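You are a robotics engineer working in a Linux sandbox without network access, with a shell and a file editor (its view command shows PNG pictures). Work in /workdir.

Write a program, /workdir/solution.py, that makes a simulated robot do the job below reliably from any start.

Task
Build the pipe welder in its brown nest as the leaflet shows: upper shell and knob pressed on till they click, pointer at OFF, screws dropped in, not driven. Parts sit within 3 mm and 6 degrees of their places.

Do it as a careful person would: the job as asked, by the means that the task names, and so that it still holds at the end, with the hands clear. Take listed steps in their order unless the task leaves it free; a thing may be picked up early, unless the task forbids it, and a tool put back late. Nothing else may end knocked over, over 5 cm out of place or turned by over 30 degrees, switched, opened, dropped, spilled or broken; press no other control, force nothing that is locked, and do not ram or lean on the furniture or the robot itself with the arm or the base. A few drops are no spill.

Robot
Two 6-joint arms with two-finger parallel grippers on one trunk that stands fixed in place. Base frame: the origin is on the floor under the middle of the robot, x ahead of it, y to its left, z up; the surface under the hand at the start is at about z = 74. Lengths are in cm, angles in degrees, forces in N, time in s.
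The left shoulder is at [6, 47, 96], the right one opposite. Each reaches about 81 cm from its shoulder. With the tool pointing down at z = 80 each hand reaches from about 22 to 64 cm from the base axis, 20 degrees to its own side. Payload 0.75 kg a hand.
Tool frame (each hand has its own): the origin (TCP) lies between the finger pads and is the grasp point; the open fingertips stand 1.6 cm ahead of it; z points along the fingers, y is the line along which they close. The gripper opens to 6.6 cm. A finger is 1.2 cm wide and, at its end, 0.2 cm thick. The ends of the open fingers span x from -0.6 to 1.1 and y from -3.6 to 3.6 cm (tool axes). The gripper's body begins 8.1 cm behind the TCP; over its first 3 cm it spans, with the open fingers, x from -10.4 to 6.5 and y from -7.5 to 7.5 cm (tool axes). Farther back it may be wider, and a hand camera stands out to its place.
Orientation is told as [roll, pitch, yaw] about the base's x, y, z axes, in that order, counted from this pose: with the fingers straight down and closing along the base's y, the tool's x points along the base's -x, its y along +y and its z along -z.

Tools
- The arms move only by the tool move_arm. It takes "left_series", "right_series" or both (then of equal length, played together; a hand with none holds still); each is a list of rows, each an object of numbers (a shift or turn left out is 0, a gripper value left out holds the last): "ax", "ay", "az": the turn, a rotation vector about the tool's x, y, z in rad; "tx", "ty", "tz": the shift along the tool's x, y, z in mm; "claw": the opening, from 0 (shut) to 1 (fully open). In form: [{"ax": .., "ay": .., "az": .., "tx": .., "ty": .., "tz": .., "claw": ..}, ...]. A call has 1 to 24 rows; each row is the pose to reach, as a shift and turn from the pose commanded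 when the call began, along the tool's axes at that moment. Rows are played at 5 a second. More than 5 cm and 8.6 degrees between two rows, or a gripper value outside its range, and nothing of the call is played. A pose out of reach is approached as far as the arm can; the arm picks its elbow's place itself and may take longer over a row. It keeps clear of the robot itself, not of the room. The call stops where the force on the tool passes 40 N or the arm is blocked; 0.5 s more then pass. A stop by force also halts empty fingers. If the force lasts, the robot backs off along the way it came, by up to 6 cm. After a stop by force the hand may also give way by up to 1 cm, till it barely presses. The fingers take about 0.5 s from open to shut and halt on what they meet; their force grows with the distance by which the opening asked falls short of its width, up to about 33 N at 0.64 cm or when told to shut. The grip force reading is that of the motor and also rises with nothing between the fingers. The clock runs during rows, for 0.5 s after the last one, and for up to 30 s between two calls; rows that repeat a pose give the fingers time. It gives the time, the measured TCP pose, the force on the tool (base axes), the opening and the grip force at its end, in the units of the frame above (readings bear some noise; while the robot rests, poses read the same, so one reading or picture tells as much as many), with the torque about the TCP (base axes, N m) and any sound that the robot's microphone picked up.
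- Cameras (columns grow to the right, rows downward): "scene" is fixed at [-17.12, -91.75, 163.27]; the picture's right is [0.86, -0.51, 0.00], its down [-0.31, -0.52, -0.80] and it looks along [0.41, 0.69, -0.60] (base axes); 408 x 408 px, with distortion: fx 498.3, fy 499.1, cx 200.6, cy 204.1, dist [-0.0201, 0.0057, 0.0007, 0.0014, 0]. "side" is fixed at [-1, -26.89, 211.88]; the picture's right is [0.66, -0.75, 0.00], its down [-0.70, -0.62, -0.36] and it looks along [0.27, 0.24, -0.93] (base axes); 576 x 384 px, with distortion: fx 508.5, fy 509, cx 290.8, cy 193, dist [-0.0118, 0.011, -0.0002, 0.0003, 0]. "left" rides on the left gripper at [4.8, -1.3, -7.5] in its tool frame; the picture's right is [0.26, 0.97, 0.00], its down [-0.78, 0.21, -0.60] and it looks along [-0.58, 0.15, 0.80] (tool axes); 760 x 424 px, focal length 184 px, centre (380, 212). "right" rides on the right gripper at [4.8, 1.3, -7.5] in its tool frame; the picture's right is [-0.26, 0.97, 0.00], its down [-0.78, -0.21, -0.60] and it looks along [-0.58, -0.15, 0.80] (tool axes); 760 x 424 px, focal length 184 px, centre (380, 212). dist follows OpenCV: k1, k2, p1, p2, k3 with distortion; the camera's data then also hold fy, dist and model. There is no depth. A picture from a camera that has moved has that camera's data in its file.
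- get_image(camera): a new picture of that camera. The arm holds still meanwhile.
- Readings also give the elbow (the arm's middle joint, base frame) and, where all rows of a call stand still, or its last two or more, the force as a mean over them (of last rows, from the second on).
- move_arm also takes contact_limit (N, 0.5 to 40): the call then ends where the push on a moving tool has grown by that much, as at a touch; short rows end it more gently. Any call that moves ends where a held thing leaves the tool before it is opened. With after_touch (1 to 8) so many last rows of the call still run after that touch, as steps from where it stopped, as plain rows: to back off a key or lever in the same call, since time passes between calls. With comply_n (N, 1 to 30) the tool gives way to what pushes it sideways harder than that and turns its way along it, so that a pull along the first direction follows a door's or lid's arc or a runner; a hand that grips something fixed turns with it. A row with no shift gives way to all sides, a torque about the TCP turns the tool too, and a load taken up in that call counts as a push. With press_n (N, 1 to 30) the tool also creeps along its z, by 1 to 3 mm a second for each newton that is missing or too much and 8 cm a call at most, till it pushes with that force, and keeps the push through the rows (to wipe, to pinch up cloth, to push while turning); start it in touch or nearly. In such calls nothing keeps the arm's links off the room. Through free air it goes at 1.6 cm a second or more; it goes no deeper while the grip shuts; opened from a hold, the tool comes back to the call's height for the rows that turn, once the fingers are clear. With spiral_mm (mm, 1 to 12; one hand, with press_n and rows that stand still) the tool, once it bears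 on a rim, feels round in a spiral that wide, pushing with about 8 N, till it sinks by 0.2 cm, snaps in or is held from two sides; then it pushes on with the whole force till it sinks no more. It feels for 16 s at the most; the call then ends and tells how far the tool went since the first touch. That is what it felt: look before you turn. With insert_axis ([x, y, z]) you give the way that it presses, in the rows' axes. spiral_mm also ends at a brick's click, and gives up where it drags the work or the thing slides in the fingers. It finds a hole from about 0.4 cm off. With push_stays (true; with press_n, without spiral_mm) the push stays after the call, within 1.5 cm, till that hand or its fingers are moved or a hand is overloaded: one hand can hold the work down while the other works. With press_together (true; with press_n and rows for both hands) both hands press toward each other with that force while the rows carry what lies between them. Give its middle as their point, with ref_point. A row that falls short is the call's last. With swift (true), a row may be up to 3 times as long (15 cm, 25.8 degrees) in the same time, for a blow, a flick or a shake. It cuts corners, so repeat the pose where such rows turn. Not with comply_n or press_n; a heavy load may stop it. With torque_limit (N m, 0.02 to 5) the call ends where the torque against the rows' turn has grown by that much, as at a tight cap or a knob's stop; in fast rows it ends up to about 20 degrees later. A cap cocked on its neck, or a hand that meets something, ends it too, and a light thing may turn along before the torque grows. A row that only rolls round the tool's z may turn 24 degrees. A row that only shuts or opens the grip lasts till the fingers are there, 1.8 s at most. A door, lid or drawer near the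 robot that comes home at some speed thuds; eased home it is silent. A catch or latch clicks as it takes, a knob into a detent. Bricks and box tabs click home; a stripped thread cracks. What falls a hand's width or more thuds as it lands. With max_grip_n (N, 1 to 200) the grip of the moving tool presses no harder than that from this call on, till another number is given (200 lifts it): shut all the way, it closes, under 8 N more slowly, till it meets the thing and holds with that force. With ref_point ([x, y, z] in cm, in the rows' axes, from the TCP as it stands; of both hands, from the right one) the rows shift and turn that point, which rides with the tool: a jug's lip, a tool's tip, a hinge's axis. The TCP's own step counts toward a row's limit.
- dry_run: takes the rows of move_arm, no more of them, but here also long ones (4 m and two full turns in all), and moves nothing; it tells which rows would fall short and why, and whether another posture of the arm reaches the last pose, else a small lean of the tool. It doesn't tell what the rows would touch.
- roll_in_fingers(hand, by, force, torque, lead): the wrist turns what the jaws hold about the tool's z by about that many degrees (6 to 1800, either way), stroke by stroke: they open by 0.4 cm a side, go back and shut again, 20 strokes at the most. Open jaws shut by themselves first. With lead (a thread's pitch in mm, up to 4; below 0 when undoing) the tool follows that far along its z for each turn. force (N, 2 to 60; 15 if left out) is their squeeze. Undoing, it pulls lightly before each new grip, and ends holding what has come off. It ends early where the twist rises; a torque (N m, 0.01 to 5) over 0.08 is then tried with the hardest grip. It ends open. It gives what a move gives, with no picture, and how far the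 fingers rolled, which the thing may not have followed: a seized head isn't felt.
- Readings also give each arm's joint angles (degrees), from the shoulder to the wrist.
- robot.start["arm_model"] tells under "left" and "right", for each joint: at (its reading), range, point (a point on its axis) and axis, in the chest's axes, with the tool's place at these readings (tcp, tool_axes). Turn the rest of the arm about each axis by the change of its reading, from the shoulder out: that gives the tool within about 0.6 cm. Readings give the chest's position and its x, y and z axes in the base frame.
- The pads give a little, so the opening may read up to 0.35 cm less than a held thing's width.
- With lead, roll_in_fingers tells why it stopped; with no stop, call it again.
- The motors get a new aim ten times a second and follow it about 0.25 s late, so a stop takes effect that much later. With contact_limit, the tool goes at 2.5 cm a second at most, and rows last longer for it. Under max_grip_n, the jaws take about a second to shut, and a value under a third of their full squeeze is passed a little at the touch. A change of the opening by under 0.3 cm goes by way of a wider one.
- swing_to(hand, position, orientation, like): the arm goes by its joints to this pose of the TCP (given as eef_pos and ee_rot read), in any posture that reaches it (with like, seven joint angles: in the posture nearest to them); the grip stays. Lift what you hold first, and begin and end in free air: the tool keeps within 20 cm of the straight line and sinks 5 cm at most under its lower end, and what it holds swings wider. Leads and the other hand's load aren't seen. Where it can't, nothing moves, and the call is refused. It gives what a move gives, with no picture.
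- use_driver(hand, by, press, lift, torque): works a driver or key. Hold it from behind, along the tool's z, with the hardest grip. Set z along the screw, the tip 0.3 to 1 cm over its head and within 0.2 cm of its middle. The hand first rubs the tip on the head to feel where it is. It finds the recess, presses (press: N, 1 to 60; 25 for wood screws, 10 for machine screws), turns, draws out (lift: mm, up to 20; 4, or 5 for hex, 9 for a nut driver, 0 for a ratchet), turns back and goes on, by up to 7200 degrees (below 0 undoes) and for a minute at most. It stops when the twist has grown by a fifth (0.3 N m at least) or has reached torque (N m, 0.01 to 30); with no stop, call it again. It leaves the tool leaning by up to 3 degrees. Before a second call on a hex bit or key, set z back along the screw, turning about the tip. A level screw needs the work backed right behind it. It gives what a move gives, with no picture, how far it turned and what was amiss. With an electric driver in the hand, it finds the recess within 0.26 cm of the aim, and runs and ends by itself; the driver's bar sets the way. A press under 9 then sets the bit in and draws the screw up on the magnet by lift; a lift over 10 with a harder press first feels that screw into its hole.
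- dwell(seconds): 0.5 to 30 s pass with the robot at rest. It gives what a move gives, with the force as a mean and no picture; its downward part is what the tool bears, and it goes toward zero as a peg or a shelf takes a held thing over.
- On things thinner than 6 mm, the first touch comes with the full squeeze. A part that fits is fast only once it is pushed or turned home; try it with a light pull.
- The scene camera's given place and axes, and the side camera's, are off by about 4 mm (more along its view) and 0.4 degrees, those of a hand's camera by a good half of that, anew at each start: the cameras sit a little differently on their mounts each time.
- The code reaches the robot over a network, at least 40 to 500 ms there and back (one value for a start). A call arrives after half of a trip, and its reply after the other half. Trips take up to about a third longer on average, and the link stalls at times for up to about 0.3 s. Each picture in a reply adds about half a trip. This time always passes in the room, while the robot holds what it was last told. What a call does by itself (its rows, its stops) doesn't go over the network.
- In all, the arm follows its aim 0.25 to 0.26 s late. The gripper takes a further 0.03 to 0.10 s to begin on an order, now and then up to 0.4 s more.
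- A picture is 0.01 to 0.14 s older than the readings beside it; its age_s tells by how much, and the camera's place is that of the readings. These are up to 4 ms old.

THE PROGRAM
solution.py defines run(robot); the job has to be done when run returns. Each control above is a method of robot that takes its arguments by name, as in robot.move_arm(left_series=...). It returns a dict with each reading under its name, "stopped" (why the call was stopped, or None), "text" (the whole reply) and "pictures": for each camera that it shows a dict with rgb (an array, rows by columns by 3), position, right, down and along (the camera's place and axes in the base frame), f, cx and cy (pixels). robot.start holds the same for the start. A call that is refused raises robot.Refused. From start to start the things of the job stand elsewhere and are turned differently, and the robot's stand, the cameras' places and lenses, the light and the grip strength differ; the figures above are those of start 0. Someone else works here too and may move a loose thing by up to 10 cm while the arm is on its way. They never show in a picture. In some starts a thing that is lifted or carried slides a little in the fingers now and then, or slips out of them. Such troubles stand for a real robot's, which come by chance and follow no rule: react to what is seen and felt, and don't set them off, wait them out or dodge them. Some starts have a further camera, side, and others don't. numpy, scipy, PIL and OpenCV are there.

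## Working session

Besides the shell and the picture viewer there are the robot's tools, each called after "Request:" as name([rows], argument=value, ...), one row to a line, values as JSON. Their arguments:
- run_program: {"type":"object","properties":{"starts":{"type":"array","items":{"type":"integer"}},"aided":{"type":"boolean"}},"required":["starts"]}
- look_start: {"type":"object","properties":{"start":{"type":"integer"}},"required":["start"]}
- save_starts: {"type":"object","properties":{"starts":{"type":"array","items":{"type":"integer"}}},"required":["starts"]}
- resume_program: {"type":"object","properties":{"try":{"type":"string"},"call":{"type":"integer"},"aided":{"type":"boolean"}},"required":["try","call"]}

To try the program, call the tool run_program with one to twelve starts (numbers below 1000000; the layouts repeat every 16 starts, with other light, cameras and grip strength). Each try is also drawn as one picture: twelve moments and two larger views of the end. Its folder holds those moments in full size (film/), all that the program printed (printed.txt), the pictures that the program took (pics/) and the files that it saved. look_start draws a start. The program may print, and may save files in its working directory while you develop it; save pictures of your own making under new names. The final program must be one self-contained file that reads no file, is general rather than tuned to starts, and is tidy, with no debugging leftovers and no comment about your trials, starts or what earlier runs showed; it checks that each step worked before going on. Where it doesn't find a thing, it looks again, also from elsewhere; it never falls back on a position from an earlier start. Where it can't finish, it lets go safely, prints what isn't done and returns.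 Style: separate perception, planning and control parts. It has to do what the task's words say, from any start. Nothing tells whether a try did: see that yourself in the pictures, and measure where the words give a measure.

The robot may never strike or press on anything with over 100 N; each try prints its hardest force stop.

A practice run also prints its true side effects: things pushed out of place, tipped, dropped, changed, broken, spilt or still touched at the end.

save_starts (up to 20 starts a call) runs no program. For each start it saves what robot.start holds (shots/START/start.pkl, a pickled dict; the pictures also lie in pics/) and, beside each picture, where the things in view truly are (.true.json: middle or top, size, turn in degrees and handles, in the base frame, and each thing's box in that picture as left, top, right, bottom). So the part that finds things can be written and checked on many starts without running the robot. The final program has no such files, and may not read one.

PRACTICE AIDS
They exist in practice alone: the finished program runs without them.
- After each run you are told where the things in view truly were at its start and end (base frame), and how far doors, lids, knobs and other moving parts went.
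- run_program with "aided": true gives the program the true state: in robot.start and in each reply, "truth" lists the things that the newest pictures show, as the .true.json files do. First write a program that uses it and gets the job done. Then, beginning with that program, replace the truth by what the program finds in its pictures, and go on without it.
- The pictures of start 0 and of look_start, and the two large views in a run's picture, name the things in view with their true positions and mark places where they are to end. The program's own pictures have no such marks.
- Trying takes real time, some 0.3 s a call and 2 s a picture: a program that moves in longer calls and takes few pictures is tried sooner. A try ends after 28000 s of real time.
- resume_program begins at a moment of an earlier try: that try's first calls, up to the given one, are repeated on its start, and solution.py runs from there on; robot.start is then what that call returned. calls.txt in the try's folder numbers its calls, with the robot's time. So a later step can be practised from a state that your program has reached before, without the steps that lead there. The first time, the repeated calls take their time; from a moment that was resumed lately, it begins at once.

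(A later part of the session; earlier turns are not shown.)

```bash
cd /workdir; cat src/e_kinematics.py src/f_eye.py src/g_arm.py
```

```text
# ======================================================================================
# Control: the arms
# ======================================================================================

DOWN = np.diag([-1.0, 1.0, -1.0, 1.0])


def about_y(angle):
    c, s = np.cos(angle), np.sin(angle)
    return np.array([[c, 0, s], [0, 1, 0], [-s, 0, c]])


def about_z(angle):
    c, s = np.cos(angle), np.sin(angle)
    return np.array([[c, -s, 0], [s, c, 0], [0, 0, 1]])


class Chain:
    """An arm's kinematics. Joints, in degrees: waist, shoulder, elbow, forearm roll, wrist, spin."""

    MARGINS = np.array([5, 1.5, 5, 10, 4, 8])

    def __init__(self, model, chest):
        points = np.array(model["point"]) + np.round(chest)
        self.shoulder = points[1]
        upper = points[3] - points[1]
        self.upper, self.fore = length(upper), length(points[5] - points[3])
        self.hand = length(np.array(model["tcp"]) + np.round(chest) - points[5])
        self.crook = np.arctan2(length(upper[:2]), upper[2]) - np.radians(model["at"][1])
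        self.limits = np.array(model["range"])[[0, 1, 3, 4, 5, 6]]

    def frames(self, joints):
        """The tool's pose, and a point on and the direction of each joint's axis."""
        q = np.radians(joints)
        waist = about_z(q[0])
        elbow = self.shoulder + self.upper * (waist @ about_y(q[1] + self.crook))[:, 2]
        fore = waist @ about_y(q[1] + q[2])
        wrist = elbow + self.fore * fore[:, 2]
        rolled = fore @ about_z(q[3])
        tool = rolled @ about_y(q[4]) @ about_z(q[5])
        points = np.array([self.shoulder, self.shoulder, elbow, wrist, wrist, wrist])
        axes = np.array([UP, waist[:, 1], waist[:, 1], fore[:, 2], rolled[:, 1], tool[:, 2]])
        return pose(wrist + self.hand * tool[:, 2], tool), points, axes

    def forward(self, joints):
        return self.frames(joints)[0]

    def jacobian(self, joints):
        """The tool's shift (cm) and turn (rad) for one degree of each joint."""
        tool, points, axes = self.frames(joints)
        return np.radians(np.vstack([np.cross(axes, tool[:3, 3] - points).T, axes.T]))

    def stretch(self, tool):
        """How much nearer than its full reach the wrist stays to the shoulder."""
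        return self.upper + self.fore - length(tool[:3, 3] - self.hand * tool[:3, 2] - self.shoulder)

    def solve(self, tool):
        """The joints that give a pose; for a pose out of reach, those of the stretched arm."""
        wrist = tool[:3, 3] - self.hand * tool[:3, 2] - self.shoulder
        cosine = (wrist @ wrist - self.upper ** 2 - self.fore ** 2) / (2 * self.upper * self.fore)
        bend = np.arccos(np.clip(cosine, -1, 1))
        waist = np.arctan2(wrist[1], wrist[0])
        upper = np.arctan2(length(wrist[:2]), wrist[2]) - np.arctan2(
            self.fore * np.sin(bend), self.upper + self.fore * np.cos(bend))
        rest = (about_z(waist) @ about_y(upper + bend)).T @ tool[:3, :3]
        return np.degrees([waist, upper - self.crook, bend + self.crook, np.arctan2(rest[1, 2], rest[0, 2]),
                           np.arccos(np.clip(rest[2, 2], -1, 1)), np.arctan2(rest[2, 1], -rest[2, 0])])

    def reaches(self, tool, spare=0.8):
        """Whether a pose lies well inside the arm's range."""
        joints = self.solve(tool)
        inside = (joints > self.limits[:, 0] + self.MARGINS).all() and (joints < self.limits[:, 1] - self.MARGINS).all()
        return bool(inside and self.stretch(tool) > spare and joints[4] > 15 and abs(joints[3]) < 100)

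    def bearing(self, point):
        return float(np.degrees(np.arctan2(point[1] - self.shoulder[1], point[0] - self.shoulder[0])))


class Calibration:
    """Where a hand truly is for a reading of its motors, as learned from its pictures.

    The unknowns are six joint offsets, a shift and two tilts of the shoulder, and a shift of the fingers.
    """

    SPREAD = np.array([2.0, 0.4, 0.5, 2.5, 2.0, 3.5, 1.5, 1.5, 0.3, 0.1, 0.1, 0.06, 0.06, 0.08])
    SCATTER = np.linalg.inv(belief(0.03, 0.04))

    def __init__(self, chain):
        self.chain = chain
        self.forget()

    def forget(self):
        self.state, self.covariance = np.zeros(len(self.SPREAD)), np.diag(self.SPREAD ** 2)
        self.sightings = []

    def base(self):
        tilt = spin(np.radians(np.r_[self.state[9:11], 0]))
        return pose(self.chain.shoulder + self.state[6:9], tilt) @ pose(-self.chain.shoulder)

    def tool(self, joints):
        return self.base() @ self.chain.forward(joints + self.state[:6]) @ pose(self.state[11:])

    def joints(self, tool):
        return self.chain.solve(inverse(self.base()) @ tool @ pose(-self.state[11:])) - self.state[:6]

    def effects(self, joints):
        """The tool's pose, and how each unknown nudges it."""
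        tool = self.tool(joints)
        tilts = np.radians(np.c_[np.cross(np.eye(3)[:2], tool[:3, 3] - self.chain.shoulder), np.eye(3)[:2]]).T
        return tool, np.hstack([self.chain.jacobian(joints + self.state[:6]), np.eye(6)[:, :3], tilts,
                                np.eye(6)[:, :3] @ tool[:3, :3]])

    def doubt(self, joints):
        """The covariance of the tool's pose."""
        effects = self.effects(joints)[1]
        return effects @ self.covariance @ effects.T + self.SCATTER

    def learn(self, joints, tool, information):
        """Takes in a pose that a picture showed, and solves anew; sightings that disagree count less."""
        weight = np.linalg.inv(np.linalg.inv(information + 1e-6 * np.eye(6)) + self.SCATTER)
        self.sightings = self.sightings[:20] + self.sightings[20:][-19:] + [(joints, tool, weight)]
        for attempt in range(3 if len(self.sightings) < 6 else 1):
            total = np.diag(self.SPREAD ** -2.0)
            pull = -total @ self.state
            for joints, seen, weight in self.sightings:
                expected, effects = self.effects(joints)
                miss = difference(expected, seen)
                trust = 1 if len(self.sightings) < 6 and attempt == 0 else 1 / (1 + miss @ weight @ miss / 40)
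                total = total + trust * effects.T @ weight @ effects
                pull = pull + trust * effects.T @ weight @ miss
            self.covariance = np.linalg.inv(total)
            self.state = self.state + self.covariance @ pull


class HandCamera:
    """A hand's camera: it finds its own place on the hand from the fingers, and the hand's from landmarks."""

    RAIL_ROW = 362

    def __init__(self, picture, read_pose, calibration):
        self.calibration = calibration
        self.told_mount = inverse(read_pose) @ View(picture).camera
        self.mount = self.told_mount
        self.mount_belief = belief([0.25, 0.25, 0.5], 0.15, self.mount)
        self.mount_views = 0

    def learn_mount(self, picture, gap):
        """Corrects the camera's place on the hand by the outline of the fingers."""
        view = View(picture, pose(rotation=self.mount[:3, :3]))
        view.hidden[335:] = 1
        shape = fingers(gap).at(*-self.mount[:3, 3])
        start, reaches = (pose(), (3, 2)) if self.mount_views else (self._dark_match(view, shape), (7, 5, 3, 2))
        fit = Fit([view], shape, start, self.mount_belief, None, reaches, 4.0, pose(), rim_only=True)
        if fit.support > 0.4:
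            self.mount = inverse(fit.place @ pose(-self.mount[:3, 3])) @ view.camera
            self.mount_belief = fit.information
            self.mount_views += 1
        return fit.support

    def _dark_match(self, view, shape):
        """The shift of the fingers at which their outline best parts dark from bright."""
        outline = Outline(view, shape, pose(), None, 6.0, rim_only=True)
        outward = outline.normals * np.where(outline.open[1], 4, -4)[:, None]
        across, along = np.arange(-0.9, 1.0, 0.15), np.arange(-1.8, 1.9, 0.2)
        shifts = np.array(list(itertools.product(across, across, along))) @ self.mount[:3, :3].T
        pixels = view.project(outline.points + shifts[:, None])
        inside, outside = (view.colours(pixels + sign * outward).mean(2) for sign in (-1, 1))
        return pose(shifts[(np.clip((outside - inside) / 40, -1, 1) * (inside < 80)).mean(1).argmax()])

    def view(self, picture, gap):
        """A view that stands where the calibration expects it, with the fingers masked."""
        joints = self.calibration.chain.solve(View(picture).camera @ inverse(self.told_mount))
        tool = self.calibration.tool(joints)
        view = View(picture, tool @ self.mount)
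        view.joints, view.tool = joints, tool
        view.hidden[self.RAIL_ROW:] = 1
        view.cover(fingers(gap).moved(tool), 2)
        return view

    def locate(self, view, landmarks, place, ground):
        """Moves a view to where the landmarks show it to be, and lets the calibration learn from that."""
        doubt = self.calibration.doubt(view.joints)
        prior = carried(np.linalg.inv(doubt), place[:3, 3] - view.tool[:3, 3])
        blur = view.focal[0] * (np.sqrt(np.trace(doubt[3:, 3:])) + np.sqrt(np.trace(doubt[:3, :3])) / 18)
        starts, reaches, spacing = [place], (3, 2), 4.0
        if blur > 3:
            reaches, spacing = (8, 5, 3, 2), 5.0
        if blur > 8:
            rolls = [view.tool @ turn("z", angle) @ inverse(view.tool) for angle in (-8, -4, 0, 4, 8)]
            starts, reaches = [slide(view, landmarks, roll @ place, 34, ground, 6.0)[0] for roll in rolls], (14,) + reaches
        fit = max((Fit([view], landmarks, start, prior, ground, reaches, spacing, place) for start in starts),
                  key=lambda found: found.support)
        if fit.support > 0.4 and fit.count > (250 if blur > 8 else 60):
            correction = place @ inverse(fit.place)
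            view.tool, view.camera = correction @ view.tool, correction @ view.camera
            self.calibration.learn(view.joints, view.tool,
                                   carried(fit.information - prior, view.tool[:3, 3] - place[:3, 3]))
        return fit


FULL_GAP = 6.6
TIP = np.array([TIP_X, 0.0, TIP_Z])


class Mishap(Exception):
    """A step can't go on as planned."""


class Arm:
    """Moves a hand to true poses, allowing for the sag and the friction of its joints."""

    def __init__(self, robot, side):
        self.robot, self.side = robot, side
        self.chain = Chain(robot.start["arm_model"][side], robot.start["chest position"])
        self.calibration = Calibration(self.chain)
        self.sounds = []
        self._take(robot.start)
        self.camera = HandCamera(robot.start["pictures"][side], self.read_pose, self.calibration)
        self.heading = np.zeros(6)
        self.trim = np.zeros(3)
        self.aim, self.aim_lost = self._command(self.joints, self.heading), True

    def _take(self, reply):
        angles = Rotation.from_euler("xyz", reply[self.side + "_ee_rot"], degrees=True)
        self.read_pose = pose(reply[self.side + "_eef_pos"], angles.as_matrix()) @ DOWN
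        self.joints = self.chain.solve(self.read_pose)
        self.gap = reply[self.side + "_finger_gap"]
        self.force = np.array(reply[self.side + "_contact_force"])
        self.reply = reply
        self.sounds += [word for word in ("snap", "click", "pop") if word in str(reply.get("heard", ""))]

    @property
    def tool(self):
        return self.calibration.tool(self.joints)

    def _slack(self, joints):
        """How far each joint sags from its command, and how far friction holds it to either side of that."""
        tool, points, _ = self.chain.frames(joints)
        outward = about_z(np.radians(joints[0]))[:, 0]
        elbow, wrist, hand = (np.array([points[2], points[3], tool[:3, 3]]) - points[0]) @ outward / 50
        sag = np.array([0, 0.38 * elbow + 0.66 * wrist + 0.33 * hand, 1.0 * (wrist - elbow) + 0.2 * (hand - elbow),
                        0, 0.6 * (hand - wrist) - 0.12, 0])
        return sag, np.array([0.17, 0.3, 0.25, 0.15, 0.28, 0.2]) + 0.45 * np.abs(sag)

    def _command(self, joints, heading):
        """The pose to command so that joints moving with a heading (-1 to 1 each) come to these angles."""
        sag, friction = self._slack(joints)
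        return shifted(self.chain.forward(joints - sag + heading * friction), self.trim)

    def _send(self, aims, gap=None, **options):
        """Plays commanded poses."""
        steps, last = [], self.aim
        for aim in aims:
            count = int(max(length(aim[:3, 3] - last[:3, 3]) / 4.8, angle_between(last, aim) / 8.3)) + 1
            steps += [blend(last, aim, (k + 1) / count) for k in range(count)]
            last = aim
        for first in range(0, len(steps), 24):
            rows = []
            for aim in steps[first:first + 24]:
                step = inverse(self.aim) @ aim
                rows.append(dict(zip(("tx", "ty", "tz", "ax", "ay", "az"),
                                     np.r_[10 * step[:3, 3], spin_vector(step)].tolist())))
                if gap is not None:
                    rows[-1]["claw"] = float(np.clip(gap / FULL_GAP, 0, 1))
            self._take(self.robot.move_arm(**{self.side + "_series": rows}, **options))
            self.aim = aim
            if self.reply["stopped"]:
                self.heading, self.trim, self.aim = np.zeros(6), np.zeros(3), self.read_pose
                self.aim_lost = True
                raise Mishap(self.reply["stopped"])

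    def _follow(self, path, gap=None, **options):
        """Leads the joints through a list of angles."""
        aims, last = [], self.joints
        for joints in path:
            self.heading = np.clip(self.heading + (joints - last) / 0.15, -1, 1)
            aims.append(self._command(joints, self.heading))
            last = joints
        self._send(aims, gap, **options)

    def _line(self, start, end, step):
        """The joints along a straight line of the tool; it slows down toward its end."""
        count = int(max(length(end[:3, 3] - start[:3, 3]) / step, angle_between(start, end) / 6)) + 1
        shares = np.r_[np.arange(1, count), count - 0.35, count] / count
        return [self.calibration.joints(blend(start, end, share)) for share in shares]

    def glide(self, *tools, step=2.0, gap=None, **options):
        """Moves in straight lines through tool poses, by about step cm in a row."""
        path, last = [], self.tool
        for tool in tools:
            path += self._line(last, tool, step)
            last = tool
        self._follow(path, gap, **options)

    def _swing(self, start, end):
        """The joints along the way that turns them all evenly."""
        samples = [self.chain.forward(start + (end - start) * share) for share in np.linspace(0, 1, 9)]
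        count = int(sum(max(length(b[:3, 3] - a[:3, 3]) / 4.0, angle_between(a, b) / 7.5)
                        for a, b in zip(samples, samples[1:]))) + 1
        return [start + (end - start) * share for share in np.r_[0.4, np.arange(1, count), count - 0.35, count] / count]

    def travel(self, tool, gap=None, cruise=0.0):
        """Moves through free air to a tool pose, crossing over with the fingertips no lower than a height."""
        if self.aim_lost:
            self.find_aim()
        self.trim = np.zeros(3)
        start = self.tool
        rise, over = (shifted(end, max(0.0, cruise - apply(end, TIP)[2]) * UP) for end in (start, tool))
        path = self._line(start, rise, 2.5)[:-2] + [self.calibration.joints(rise)]
        path += self._swing(path[-1], self.calibration.joints(over))
        if over[2, 3] > tool[2, 3] + 0.01:
            path += self._line(over, tool, 2.5)
        self._follow(path, gap)
        sag, friction = self._slack(self.joints)
        lag = np.clip(self.joints - self.chain.solve(self.aim), sag - friction - 0.3, sag + friction + 0.3)
        self.aim = self.chain.forward(self.joints - lag)

    def find_aim(self):
        """Gives the arm a known command again. The hand has to be in free air."""
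        aim = self._command(self.joints, np.zeros(6))
        angles = Rotation.from_matrix((aim @ DOWN)[:3, :3]).as_euler("xyz", degrees=True)
        self.aim_lost = False
        try:
            self._take(self.robot.swing_to(hand=self.side, position=aim[:3, 3].tolist(), orientation=angles.tolist(),
                                           like=self.reply[self.side + "_joint angles"]))
            self.aim = aim
        except self.robot.Refused:
            pass

    def push(self, *shifts, gap=None, **options):
        """Shifts the command as it stands by each of some vectors in turn, one in a row."""
        self._send([shifted(self.aim, shift) for shift in shifts], gap, **options)

    def sweep(self, *shifts):
        """Takes the fingertips to each of some offsets in turn: sideways by the wrist alone, up or down by the arm."""
        wrist = apply(self.aim, [0, 0, -self.chain.hand])
        lever = apply(self.aim, TIP) - wrist
        self._send([pose(wrist + shift * UP, spin(np.cross(UP, shift) / lever[2])) @ pose(-wrist) @ self.aim
                           for shift in shifts])

    def rise(self, height, gap=None):
        """Lifts the hand straight up, gently at first."""
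        start = self.tool
        lifts = [lift for lift in (0.15, 0.35, 0.6, 1.0, 1.6, 2.4, 3.5, 5.0, 7.0) if lift < height] + [height]
        self._follow([self.calibration.joints(shifted(start, lift * UP)) for lift in lifts], gap)

    def sink(self, depth, step=0.12):
        """Lowers the command of a hand that last moved down."""
        count = int(abs(depth) / step) + 1
        self.push(*[-UP * depth * (k + 1) / count for k in range(count)])

    def axes_at(self, tool):
        """Outward from the shoulder, sideways and up, as rows."""
        return about_z(np.radians(self.chain.bearing(tool[:3, 3]))).T

    def home_in(self, tool, point=TIP, across=0.08, along=0.12, tries=4, gap=None):
        """Brings a point of the tool to its place in a pose, always arriving from the same side.

        Returns what is left of the way.
        """
        outward, sideways, _ = self.axes_at(tool)
        side = sideways * (-1 if self.side == "right" else 1)
        for attempt in range(tries):
            run_up = shifted(tool, 0.9 * UP - 0.35 * outward + 0.35 * side)
            path = self._line(self.tool, run_up, 1.5)[:-1]
            path[-1] = self.calibration.joints(run_up)
            path += [self.calibration.joints(shifted(tool, lift * UP + short * (side - outward)))
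                     for lift, short in ((0.8, 0.1), (0.65, 0), (0.35, 0), (0.12, 0), (0, 0))]
            self._follow(path, gap)
            miss = apply(tool, point) - apply(self.tool, point)
            if length(miss[:2]) < across and abs(miss[2]) < along:
                break
            self.trim = self.trim + np.clip(miss, -1, 1) * (1.0 if attempt == 0 else 0.75)
        return miss

    def set_gap(self, gap, **options):
        self._send([self.aim], gap, **options)

    def look(self):
        """A view from the hand's camera."""
        picture = self.robot.get_image(camera=self.side)["pictures"][self.side]
        return picture, self.camera.view(picture, self.gap)
```

```bash
cd /workdir; cat src/i_look.py src/j_work.py
```

```text
# ======================================================================================
# The job: looking round
# ======================================================================================

CRUISE = BENCH_Z + 8.0
PARKED = {"left": flat_pose(28, 45, 100, -5) @ DOWN, "right": flat_pose(28, -45, 100, 5) @ DOWN}
OUTER_SIDE = {"left": -1, "right": 1}
ROUNDS = {"left": [(-12, -11), (-27, -11), (-42, -11), (-42, 3), (-28, 10), (-13, 8)],
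          "right": [(5, -11), (20, -11), (35, -11), (35, 3), (20, 3), (4, 3), (4, 15), (19, 16), (35, 15), (31, 26)]}
LOOK_ALIKE = ["lamp keeper", "rocker switch", "mains inlet", "pointer knob"]


class Lookout:
    """Takes the hands' cameras round, and keeps the scene up to date."""

    def __init__(self, robot):
        self.robot = robot
        self.arms = [Arm(robot, side) for side in ("left", "right")]
        self.scene, self.active = None, None

    def use(self, arm):
        """Parks the other arm."""
        for other in self.arms:
            if other is not arm and self.active is not arm:
                self.park(other)
        self.active = arm

    def park(self, arm):
        if length((arm.tool - PARKED[arm.side])[:3, 3]) > 4:
            arm.travel(PARKED[arm.side], cruise=CRUISE + 3)

    def look(self, arm, load=None):
        """A view from a hand's camera, placed by the station."""
        picture, view = arm.look()
        if load is None and arm.camera.mount_views < 4 and arm.gap > 1:
            arm.camera.learn_mount(picture, arm.gap)
            view = arm.camera.view(picture, arm.gap)
        view.bare = view.hidden
        if load is not None:
            view.cover(load.kind.shape.moved(view.tool @ load.held), 5)
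        scene = self.scene
        others = join([BENCH_TOP.moved(scene.station)] + scene.solids([load.name] if load else []))
        fit = arm.camera.locate(view, STATION, scene.station, others)
        view.placed = fit.support > 0.4
        note("look", arm.side, "%.2f" % fit.support, fit.count, difference(arm.calibration.tool(view.joints), view.tool))
        return view

    def visit(self, arm, point, distance, slope=0.14, spun=0.0, gap=FULL_GAP):
        """A list with the view of a point from a distance; it is empty if the arm can't get there."""
        tool = Judge(self.scene.relief()).vantage(arm, point, distance, slope, spun, gap)
        if tool is None:
            return []
        self.use(arm)
        arm.travel(tool, gap, CRUISE)
        return [self.look(arm)]

    def find_station(self):
        """Finds the station with the fixed cameras, or else with those of the hands."""
        pictures = self.robot.start["pictures"]
        fixed = [camera for camera in pictures if camera not in OUTER_SIDE]
        station, match = find_station([pictures[camera] for camera in fixed])
        if match < 0.25:
            for arm in self.arms:
                self.park(arm)
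            station, match = find_station([self.robot.get_image(camera=camera)["pictures"][camera] for camera in pictures])
        if match < 0.15:
            raise Mishap("the nest isn't in sight")
        self.scene = Scene(station)

    def calibrate(self, arm):
        """Shows a hand's camera the station from several sides."""
        side = OUTER_SIDE[arm.side]
        arm.camera.learn_mount(self.robot.start["pictures"][arm.side], arm.gap)
        for attempt in range(3):
            views = []
            for x, y, distance, spun, gap in ((9, 0, 28, 0, FULL_GAP), (9, -2, 21, 50, 4), (18, 0, 18, -50, 2.5),
                                              (9, 2, 17, -100 * side, 1.5)):
                point = apply(self.scene.station, [side * x, y - 3 * attempt, 1])
                views += self.visit(arm, point, distance, spun=spun + 20 * attempt, gap=gap)
            if sum(view.placed for view in views) >= 3:
                return views
            arm.calibration.forget()
        raise Mishap("the %s camera doesn't make out the station" % arm.side)

    def make_round(self, arm, points):
        return [view for x, y in points
                for view in self.visit(arm, apply(self.scene.station, [x, y, 1]), 21, spun=25 * OUTER_SIDE[arm.side])]

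    def prepare(self):
        """Finds the station, the leaflet and the parts."""
        self.find_station()
        views = []
        for arm in self.arms:
            views += self.calibrate(arm) + self.make_round(arm, ROUNDS[arm.side][:6])
        self.scene.leaflet = find_leaflet(views, self.scene.station)
        views += self.make_round(self.arms[1], ROUNDS["right"][6:])
        self.take_stock(views, self.scene.loose())

    def take_stock(self, views, names, near=None, reach=0.0):
        found = Stock(self.scene, views, names).take(names, near, reach) if views else {}
        for name, finding in found.items():
            note("found", name, "sc %.1f q %.2f sup %.2f" % (finding.score, finding.quality, finding.fit.support), apply(inverse(self.scene.station), apply(finding.place, KINDS[name].middle)), "yaw %.0f lean %.0f" % (yaw_of(finding.place), lean_of(finding.place)), fit=finding.fit)
            self.scene.places[name] = finding.place
        return found

    def arms_near(self, point):
        """Both arms, the handier one first."""
        return sorted(self.arms, key=lambda arm: length(point - arm.chain.shoulder) - 8 * (arm is self.active))

    def inspect(self, name):
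        """Looks closely at where a part was last seen. Tells whether it is there."""
        scene, kind, point = self.scene, KINDS[name], self.scene.middle(name)
        views = []
        for arm in self.arms_near(point):
            for spun in () if views else sorted((-45, 45), key=lambda angle: abs(angle - arm.joints[5])):
                views += self.visit(arm, point, 19 if kind.big else 14, 0.3 if kind.big else 0.5, spun)
        names = [other for other in LOOK_ALIKE if other in scene.loose()] if name in LOOK_ALIKE else [name]
        stock = Stock(scene, views, names)
        found = stock.assign(names, point, 0.6 * kind.radius + 1) if views else {}
        for other, finding in found.items():
            note("close", other, "sc %.1f q %.2f sup %.2f" % (finding.score, finding.quality, finding.fit.support), difference(scene.places.get(other, pose()), finding.place), "lean %.0f" % lean_of(finding.place), fit=finding.fit)
            scene.places[other] = finding.place
        return name in found

    def search(self, name, near):
        """Looks for a part round a point, then all over the bench. Tells whether it was found."""
        scene = self.scene
        scene.places.pop(name, None)
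        if near is not None:
            x, y, _ = apply(inverse(scene.station), near)
            points = [(x, y)] + [(np.clip(x + dx, -48, 40), np.clip(y + dy, -13, 26)) for dx, dy in circle(0, 0, 8, 4)]
            views = self.make_round(self.arms_near(near)[0], points)
            names = [other for other in scene.loose()
                     if other not in scene.places or length(scene.middle(other) - near) < 16]
            if name in self.take_stock(views, names, near, 16):
                return True
        views = [view for arm in self.arms for view in self.make_round(arm, ROUNDS[arm.side])]
        return name in self.take_stock(views, scene.loose())

    def locate(self, name):
        """Makes sure of a part's pose. Tells whether it was found."""
        scene = self.scene
        for attempt in range(3):
            if scene.at_home(name) or name in scene.places and self.inspect(name):
                return True
            near = scene.middle(name) if name in scene.places and attempt == 0 else None
            if attempt == 2 or not self.search(name, near):
                return False

    def measure(self, name, view, shift, turning):
        """The fit of a part near where it is thought to be, give or take a shift and a turn."""
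        kind, scene = KINDS[name], self.scene
        place, middle = scene.places[name], scene.middle(name)
        prior = carried(belief(shift, turning), place[:3, 3] - middle)
        reach = int(np.clip(np.max(shift) * 25, 4, 10))
        fit = Fit([view], kind.shape, place, prior, scene.backdrop([name], middle), (reach, max(3, reach // 2), 3, 2),
                  3.0 if kind.big else 2.0)
        note("measure", name, "%.2f" % fit.support, fit.count, difference(place, fit.place), fit=fit)
        return fit

    def shows(self, name, view, place):
        """How well a view's colours bear out a part in a pose, from -1 to 1."""
        kind, scene = KINDS[name], self.scene
        ground = Relief(scene.station, [(BENCH_TOP + STATION).moved(scene.station)] + scene.solids([name]))
        middle = apply(place, kind.middle)
        explained, area = Patch(Evidence(view, ground), middle, 1.6 * kind.radius).scores(
            kind.shape.moved(place), np.zeros((1, 3)), scene.backdrop([name], middle), 1500)
        note("shows", name, "%.2f of %.1f" % (explained[0] / max(area, 0.1), area))
        return explained[0] / max(area, 0.1)

    def find_shell(self, view):
        """Refines the place of what is built so far, by the shell that shows most."""
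        name = "upper shell" if "upper shell" in self.scene.seated else "lower shell"
        fit = self.measure(name, view, [0.08, 0.08, 0.04], [0.15, 0.15, 0.5])
        if fit.support > 0.3:
            self.scene.seat_part(name, fit.place)
# ======================================================================================
# The job: handling the parts
# ======================================================================================

SCREW_GAP = 0.25
HARDEST_PRESS = 13.0


class Load:
    """A part in a hand. held is its pose in the tool's frame, goal the pose that it is to take."""

    def __init__(self, name, move, held, asked):
        self.name, self.kind, self.move, self.arm = name, KINDS[name], move, move.arm
        self.held, self.support, self.pitch = held, 0.0, 0.0
        self.goal, self.twist = move.goal, pose()
        self.least_gap = max(self.arm.gap - 0.4, (self.arm.gap + asked) / 2)

    def is_held(self):
        return self.arm.gap > self.least_gap

    def place(self):
        return self.arm.tool @ self.held

    def miss(self):
        return apply(self.goal, self.kind.nose) - apply(self.place(), self.kind.nose)

    def height(self):
        return -self.miss()[2]

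    def entered(self):
        return self.height() < (0.3 if self.name == "heater unit" else self.kind.entry - 0.22)

    def tool_at(self, height):
        """The tool's pose that holds the part at a height over its goal."""
        return shifted(self.goal, height * UP) @ inverse(self.held)

    def lower(self, height, force):
        """Goes down to a height over the goal, or till the part bears on something with a force."""
        for step in range(12):
            way = self.height() - height
            if way < 0.04 or self.arm.force[2] > force:
                break
            self.arm.sink(min(way + 0.05, 0.4), 0.14)


class Worker:
    """Picks the parts up and sets them in."""

    def __init__(self, lookout):
        self.lookout, self.scene, self.arms = lookout, lookout.scene, lookout.arms
        self.load = None

    def find_held(self, load, view, doubt=1.0):
        """Refines the pose in the tool's frame of the part that the hand holds, which may have slid or turned."""
        if not load.is_held():
            raise Mishap("the %s slipped out" % load.name)
        if load.kind.screw:
            note("screw", load.arm.gap, dump=(view, load, self.scene))
            return
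        hidden, view.hidden = view.hidden, view.bare

        def fit_from(pitch, doubt, reaches):
            start = view.tool @ pitched(load.held, pitch)
            prior = belief(np.array([0.12, 0.03, 0.12]) * doubt, np.array([1.5, 3, 1.5]) * doubt, view.tool)
            return Fit([view], load.kind.shape, start, carried(prior, start[:3, 3] - apply(view.tool, TIP)), None,
                       reaches, 3.0 if load.kind.big else 2.0)

        fit = fit_from(load.pitch, doubt, (6, 4, 3, 2))
        if fit.support < max(0.88 * load.support, 0.3):
            other = max((fit_from(pitch, 2.0, (9, 6, 4, 3, 2)) for pitch in (0, -7, 7, -16, 16, -28, 28)),
                        key=lambda found: found.support)
            fit = other if other.support > 1.05 * fit.support else fit
        view.hidden = hidden
        found = inverse(view.tool) @ fit.place
        note("held", load.name, "%.2f" % fit.support, fit.count, difference(load.held, found), fit=fit)
        if load.name == "heater unit" and load.support:
            load.pitch = float(np.degrees(difference(load.held, found)[4]))
        load.held, load.support = pitched(found, -load.pitch), fit.support

    def pick(self, name, move):
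        """Takes a part up."""
        arm, grasp, scene, kind, lookout = move.arm, move.grasp, self.scene, KINDS[name], self.lookout
        lookout.use(arm)
        scene.places[name] = move.start
        tool, gap = grasp.twisted(move.start, move.twist) @ grasp.hand, grasp.gap(move.twist)
        rise = apply(move.start, kind.skin)[:, 2].max() - apply(tool, finger_points(gap))[:, 2].min() + 0.8
        arm.travel(shifted(tool, rise * UP), max(gap, 2.5), CRUISE)
        view = lookout.look(arm)
        doubt, tipping = (0.06 if scene.at_home(name) else 0.2), (0.7 if lean_of(move.start) < 3 else 3.0)
        fit = lookout.measure(name, view, [doubt, doubt, 0.04 * tipping], [tipping, tipping, 12 * doubt])
        if not scene.at_home(name) and lookout.shows(name, view, fit.place) < 0.1 and fit.support < 0.35:
            raise Mishap("the %s isn't where it was" % name)
        scene.places[name] = fit.place
        tool = arm.tool @ inverse(view.tool) @ grasp.twisted(fit.place, move.twist) @ grasp.hand
        miss = arm.home_in(tool, across=0.08 if kind.screw else 0.12, tries=4, gap=gap)
        held = inverse(arm.tool) @ tool @ inverse(grasp.hand)
        held = shifted(inverse(grasp.hand), (apply(held, apply(grasp.hand, TIP)) - TIP) * [1, 0, 1])
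        asked = SCREW_GAP if kind.screw else 0.0
        arm.set_gap(asked)
        note("grip", name, miss, arm.gap, arm.reply[arm.side + "_grip_force"])
        if not max(grasp.width - 0.45, asked + 0.05) < arm.gap < grasp.width + 0.3:
            arm.set_gap(gap)
            arm.rise(rise)
            raise Mishap("the fingers missed the %s" % name)
        load = self.load = Load(name, move, held, asked)
        arm.rise(3.5)
        self.find_held(load, lookout.look(arm, load))

    def carry(self, load, height):
        """Brings a load over its goal."""
        hanging = apply(load.arm.tool, TIP)[2] - apply(load.place(), load.kind.skin)[:, 2].min()
        load.arm.travel(self.reachable(load, height), None, CRUISE + hanging)
        self.sight(load)

    def reachable(self, load, height):
        """The tool's pose at a height over the goal, if the part hasn't turned too far in the fingers for that."""
        tool, judge = load.tool_at(0), Judge(self.scene.relief([load.name]))
        turned = angle_between(load.held, inverse(load.move.grasp.hand))
        if not load.arm.chain.reaches(load.arm.chain.forward(load.arm.calibration.joints(tool)), 0.3) or turned > 4 and (
                judge.relief.room(apply(tool, BODY_POINTS), 0.2) < 0 or judge.fingers_room(tool, load.arm.gap, 0.0) < -0.5):
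            raise Mishap("the %s has turned in the fingers" % load.name)
        return load.tool_at(height)

    def sight(self, load):
        """Measures the load and its goal in one picture."""
        arm, scene = load.arm, self.scene
        view = self.lookout.look(arm, load)
        goal = load.move.goal
        if load.move.to_seat and scene.seated:
            self.lookout.find_shell(view)
            goal = scene.seat(load.name) @ load.twist
        self.find_held(load, view, 0.5)
        load.goal = arm.tool @ inverse(view.tool) @ goal

    def set_down(self, load):
        """Stands a load on the bench."""
        self.carry(load, 1.5)
        load.arm.glide(self.reachable(load, 0.5), step=0.6)
        load.lower(-0.06, 5.0)
        place = load.place()
        self.scene.places[load.name] = shifted(place, (load.move.goal[2, 3] - place[2, 3]) * UP)
        self.let_go(load, OPENING)

    def let_go(self, load, opening):
        arm, gap = load.arm, min(load.move.grasp.width + opening, FULL_GAP)
        top = apply(load.place(), load.kind.skin)[:, 2].max()
        self.load = None
        arm.set_gap(gap)
        arm.rise(top - apply(arm.tool, finger_points(gap))[:, 2].min() + 1.0)

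    def try_entry(self, load, attempt):
        """Lands a load on its seat's rim and feels for the way in. Tells whether it went in."""
        arm, kind = load.arm, load.kind
        across = unit(self.reachable(load, 0)[:3, 1] * [1, 1, 0])
        along = np.cross(UP, across) * (-1) ** attempt
        landing = load.goal
        if kind.slant:
            landing = nudged(landing, np.r_[0.1 * along + 0.05 * UP, np.radians(kind.slant) * np.cross(along, UP)])
        if kind.screw:
            landing = shifted(landing, np.clip(0.012 * (attempt - 3), 0, 0.13) * about_z(2.4 * attempt)[:, 0])
        arm.home_in(shifted(landing, (kind.entry + 0.2) * UP) @ inverse(load.held), apply(load.held, kind.nose),
                    0.06 if kind.screw else 0.08, 0.15, 3)
        trace = [state(load)]
        if load.name == "heater unit":
            load.lower(0.12, 5.0)
        else:
            arm.sink(load.height() - kind.entry + (0.08 if kind.slant else 0.18))
        trace += ["land", state(load)]
        if not kind.slant and not load.entered() and arm.force[2] < 4:
            arm.sink(0.15)
            trace += [state(load)]
        if not kind.slant and not kind.screw and not load.entered():
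            toward = unit(load.miss() * [1, 1, 0])
            arm.sweep(*[toward * reach for reach in (0.2, 0.35, 0.35, 0, 0)])
            trace += ["sweep", state(load)]
        if not kind.screw and not load.entered():
            miss = load.miss() * [1, 1, 0]
            middle, end = miss @ across, miss @ along - 0.24
            arm.sweep(*[across * (middle + side) + along * reach for side, reach in zip(
                [0.3, 0.3, -0.3, -0.3] * 3, np.linspace(end + 0.42, end, 12))], miss - 0.1 * along, miss - 0.1 * UP)
            trace += ["raster", state(load)]
        if not load.entered() and arm.force[2] < 4.5:
            arm.sink(0.15)
            trace += [state(load)]
        note("TRY", load.name, "IN" if load.entered() else "no", *trace)
        return load.entered()

    def push_home(self, load):
        """Takes a load that has entered down to where it can be let go. Tells whether it got there."""
        kind, heard = load.kind, len(load.arm.sounds)
        self.find_held(load, self.lookout.look(load.arm, load))
        nose = apply(load.arm.tool @ pitched(load.held, load.pitch), kind.nose) - apply(load.goal, kind.nose)
        note("in", state(load), lean_of(load.place()), nose)
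        if not load.entered() or lean_of(load.place()) > kind.slant + 3 or nose[2] > load.height() + 0.3:
            return False
        load.lower(kind.drop, 7.0)
        if load.name == "pointer knob" and load.height() < 0.35 and len(load.arm.sounds) == heard:
            load.lower(-0.3, 9.0)
        note("down", state(load))
        return load.height() < kind.drop + 0.25 and length(load.miss()[:2]) < 0.33

    def insert(self, load):
        """Brings a load into its seat and lets it go."""
        arm, kind = load.arm, load.kind
        load.twist = inverse(self.scene.seat(load.name)) @ load.goal
        self.carry(load, kind.entry + (0.6 if kind.screw else 1.2))
        for attempt in range(10 if kind.screw else 6 if kind.big else 12):
            if self.try_entry(load, attempt) and self.push_home(load):
                self.scene.places[load.name] = self.scene.seat(load.name) @ load.twist
                self.let_go(load, 0.7 if kind.big or kind.screw else LETTING_GO)
                return
            arm.rise(kind.entry + 0.7 - load.height())
            self.sight(load)
        raise Mishap("the %s doesn't go in" % load.name)

    def is_seated(self, name, arm):
        """Checks with a look whether a part that was let go sits in its seat."""
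        scene, kind = self.scene, KINDS[name]
        arm.set_gap(max(arm.gap, min(arm.gap + 1.5, 4.0)))
        view, seat = self.lookout.look(arm), scene.places[name]
        fit = self.lookout.measure(name, view, [0.1, 0.1, 0.15], [2.0, 2.0, 3.0])
        self.lookout.shows(name, view, fit.place)
        scene.places[name] = fit.place
        return length(apply(fit.place, kind.middle) - apply(seat, kind.middle)) < 0.45 and angle_between(fit.place, seat) < 10

    def press(self, name, button):
        """Presses on a point of a seated part with shut fingertips. Tells whether it clicked."""
        point = apply(self.scene.seat(name), button)
        choice = Judge(self.scene.relief()).pressing(self.arms, point + 0.3 * UP)
        if choice is None:
            return False
        arm, tool = choice
        self.lookout.use(arm)
        arm.travel(shifted(tool, 1.5 * UP), 0, CRUISE)
        view, heard = self.lookout.look(arm), len(arm.sounds)
        arm.home_in(arm.tool @ inverse(view.tool) @ shifted(tool, 0.2 * UP), across=0.15, along=0.2, tries=2)
        for step in range(10):
            arm.sink(0.2)
            note("press", apply(arm.tool, TIP) - point, arm.force, arm.sounds[heard:])
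            if arm.force[2] > HARDEST_PRESS or len(arm.sounds) > heard:
                break
        arm.rise(2.5)
        return arm.sounds[heard:][-1:] in (["snap"], ["click"])

    def recover(self):
        """Gets the hand clear after a mishap, and stands what it still holds on the bench."""
        load, arm = self.load, self.lookout.active
        if load is not None:
            self.scene.places[load.name] = load.place()
        arm.rise(max(1.0, CRUISE - 1 - apply(arm.tool, TIP)[2]))
        if load is not None and load.is_held():
            load.move = Planner(self.scene, [arm], load.name).put_back(load.move, load.held)
            load.goal = load.move.goal
            arm.travel(load.tool_at(2.0), None, CRUISE + 2)
            arm.glide(load.tool_at(0.6), step=0.6)
            load.lower(-0.1, 5.0)
            self.scene.places[load.name] = load.place()
            self.let_go(load, OPENING)
        self.load = None

    def place(self, name):
        """Makes one move with a part. Tells whether it then sits in its seat."""
        move = Planner(self.scene, self.arms, name).next_move()
        if move is None:
            raise Mishap("no hand can take the %s as it lies" % name)
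        note("PLAN", name, move.arm.side, move.grasp.width, move.grasp.lean, move.twist, move.to_seat, move.cost)
        self.pick(name, move)
        if not move.to_seat:
            self.set_down(self.load)
            return False
        self.insert(self.load)
        return self.is_seated(name, move.arm)

    def install(self, name):
        """Does one part's step of the leaflet. Tells whether that worked."""
        for attempt in range(9):
            try:
                if self.load is not None:
                    self.recover()
                if name not in self.scene.seated:
                    if not self.lookout.locate(name):
                        return False
                    heard = [len(arm.sounds) for arm in self.arms]
                    if not self.place(name):
                        continue
                    self.scene.seat_part(name)
                    if any(arm.sounds[count:][-1:] == ["snap"] for arm, count in zip(self.arms, heard)):
                        return True
                if not KINDS[name].buttons or any(self.press(name, button) for button in KINDS[name].buttons):
                    return True
                self.scene.seated.remove(name)
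            except Mishap as mishap:
                note("MISHAP", str(mishap))
                if self.load is None:
                    self.recover()
        return False


def pitched(held, degrees):
    """A held part's pose after it has turned about the line between the fingertips."""
    return pose(TIP) @ turn("y", degrees) @ pose(-TIP) @ held
```

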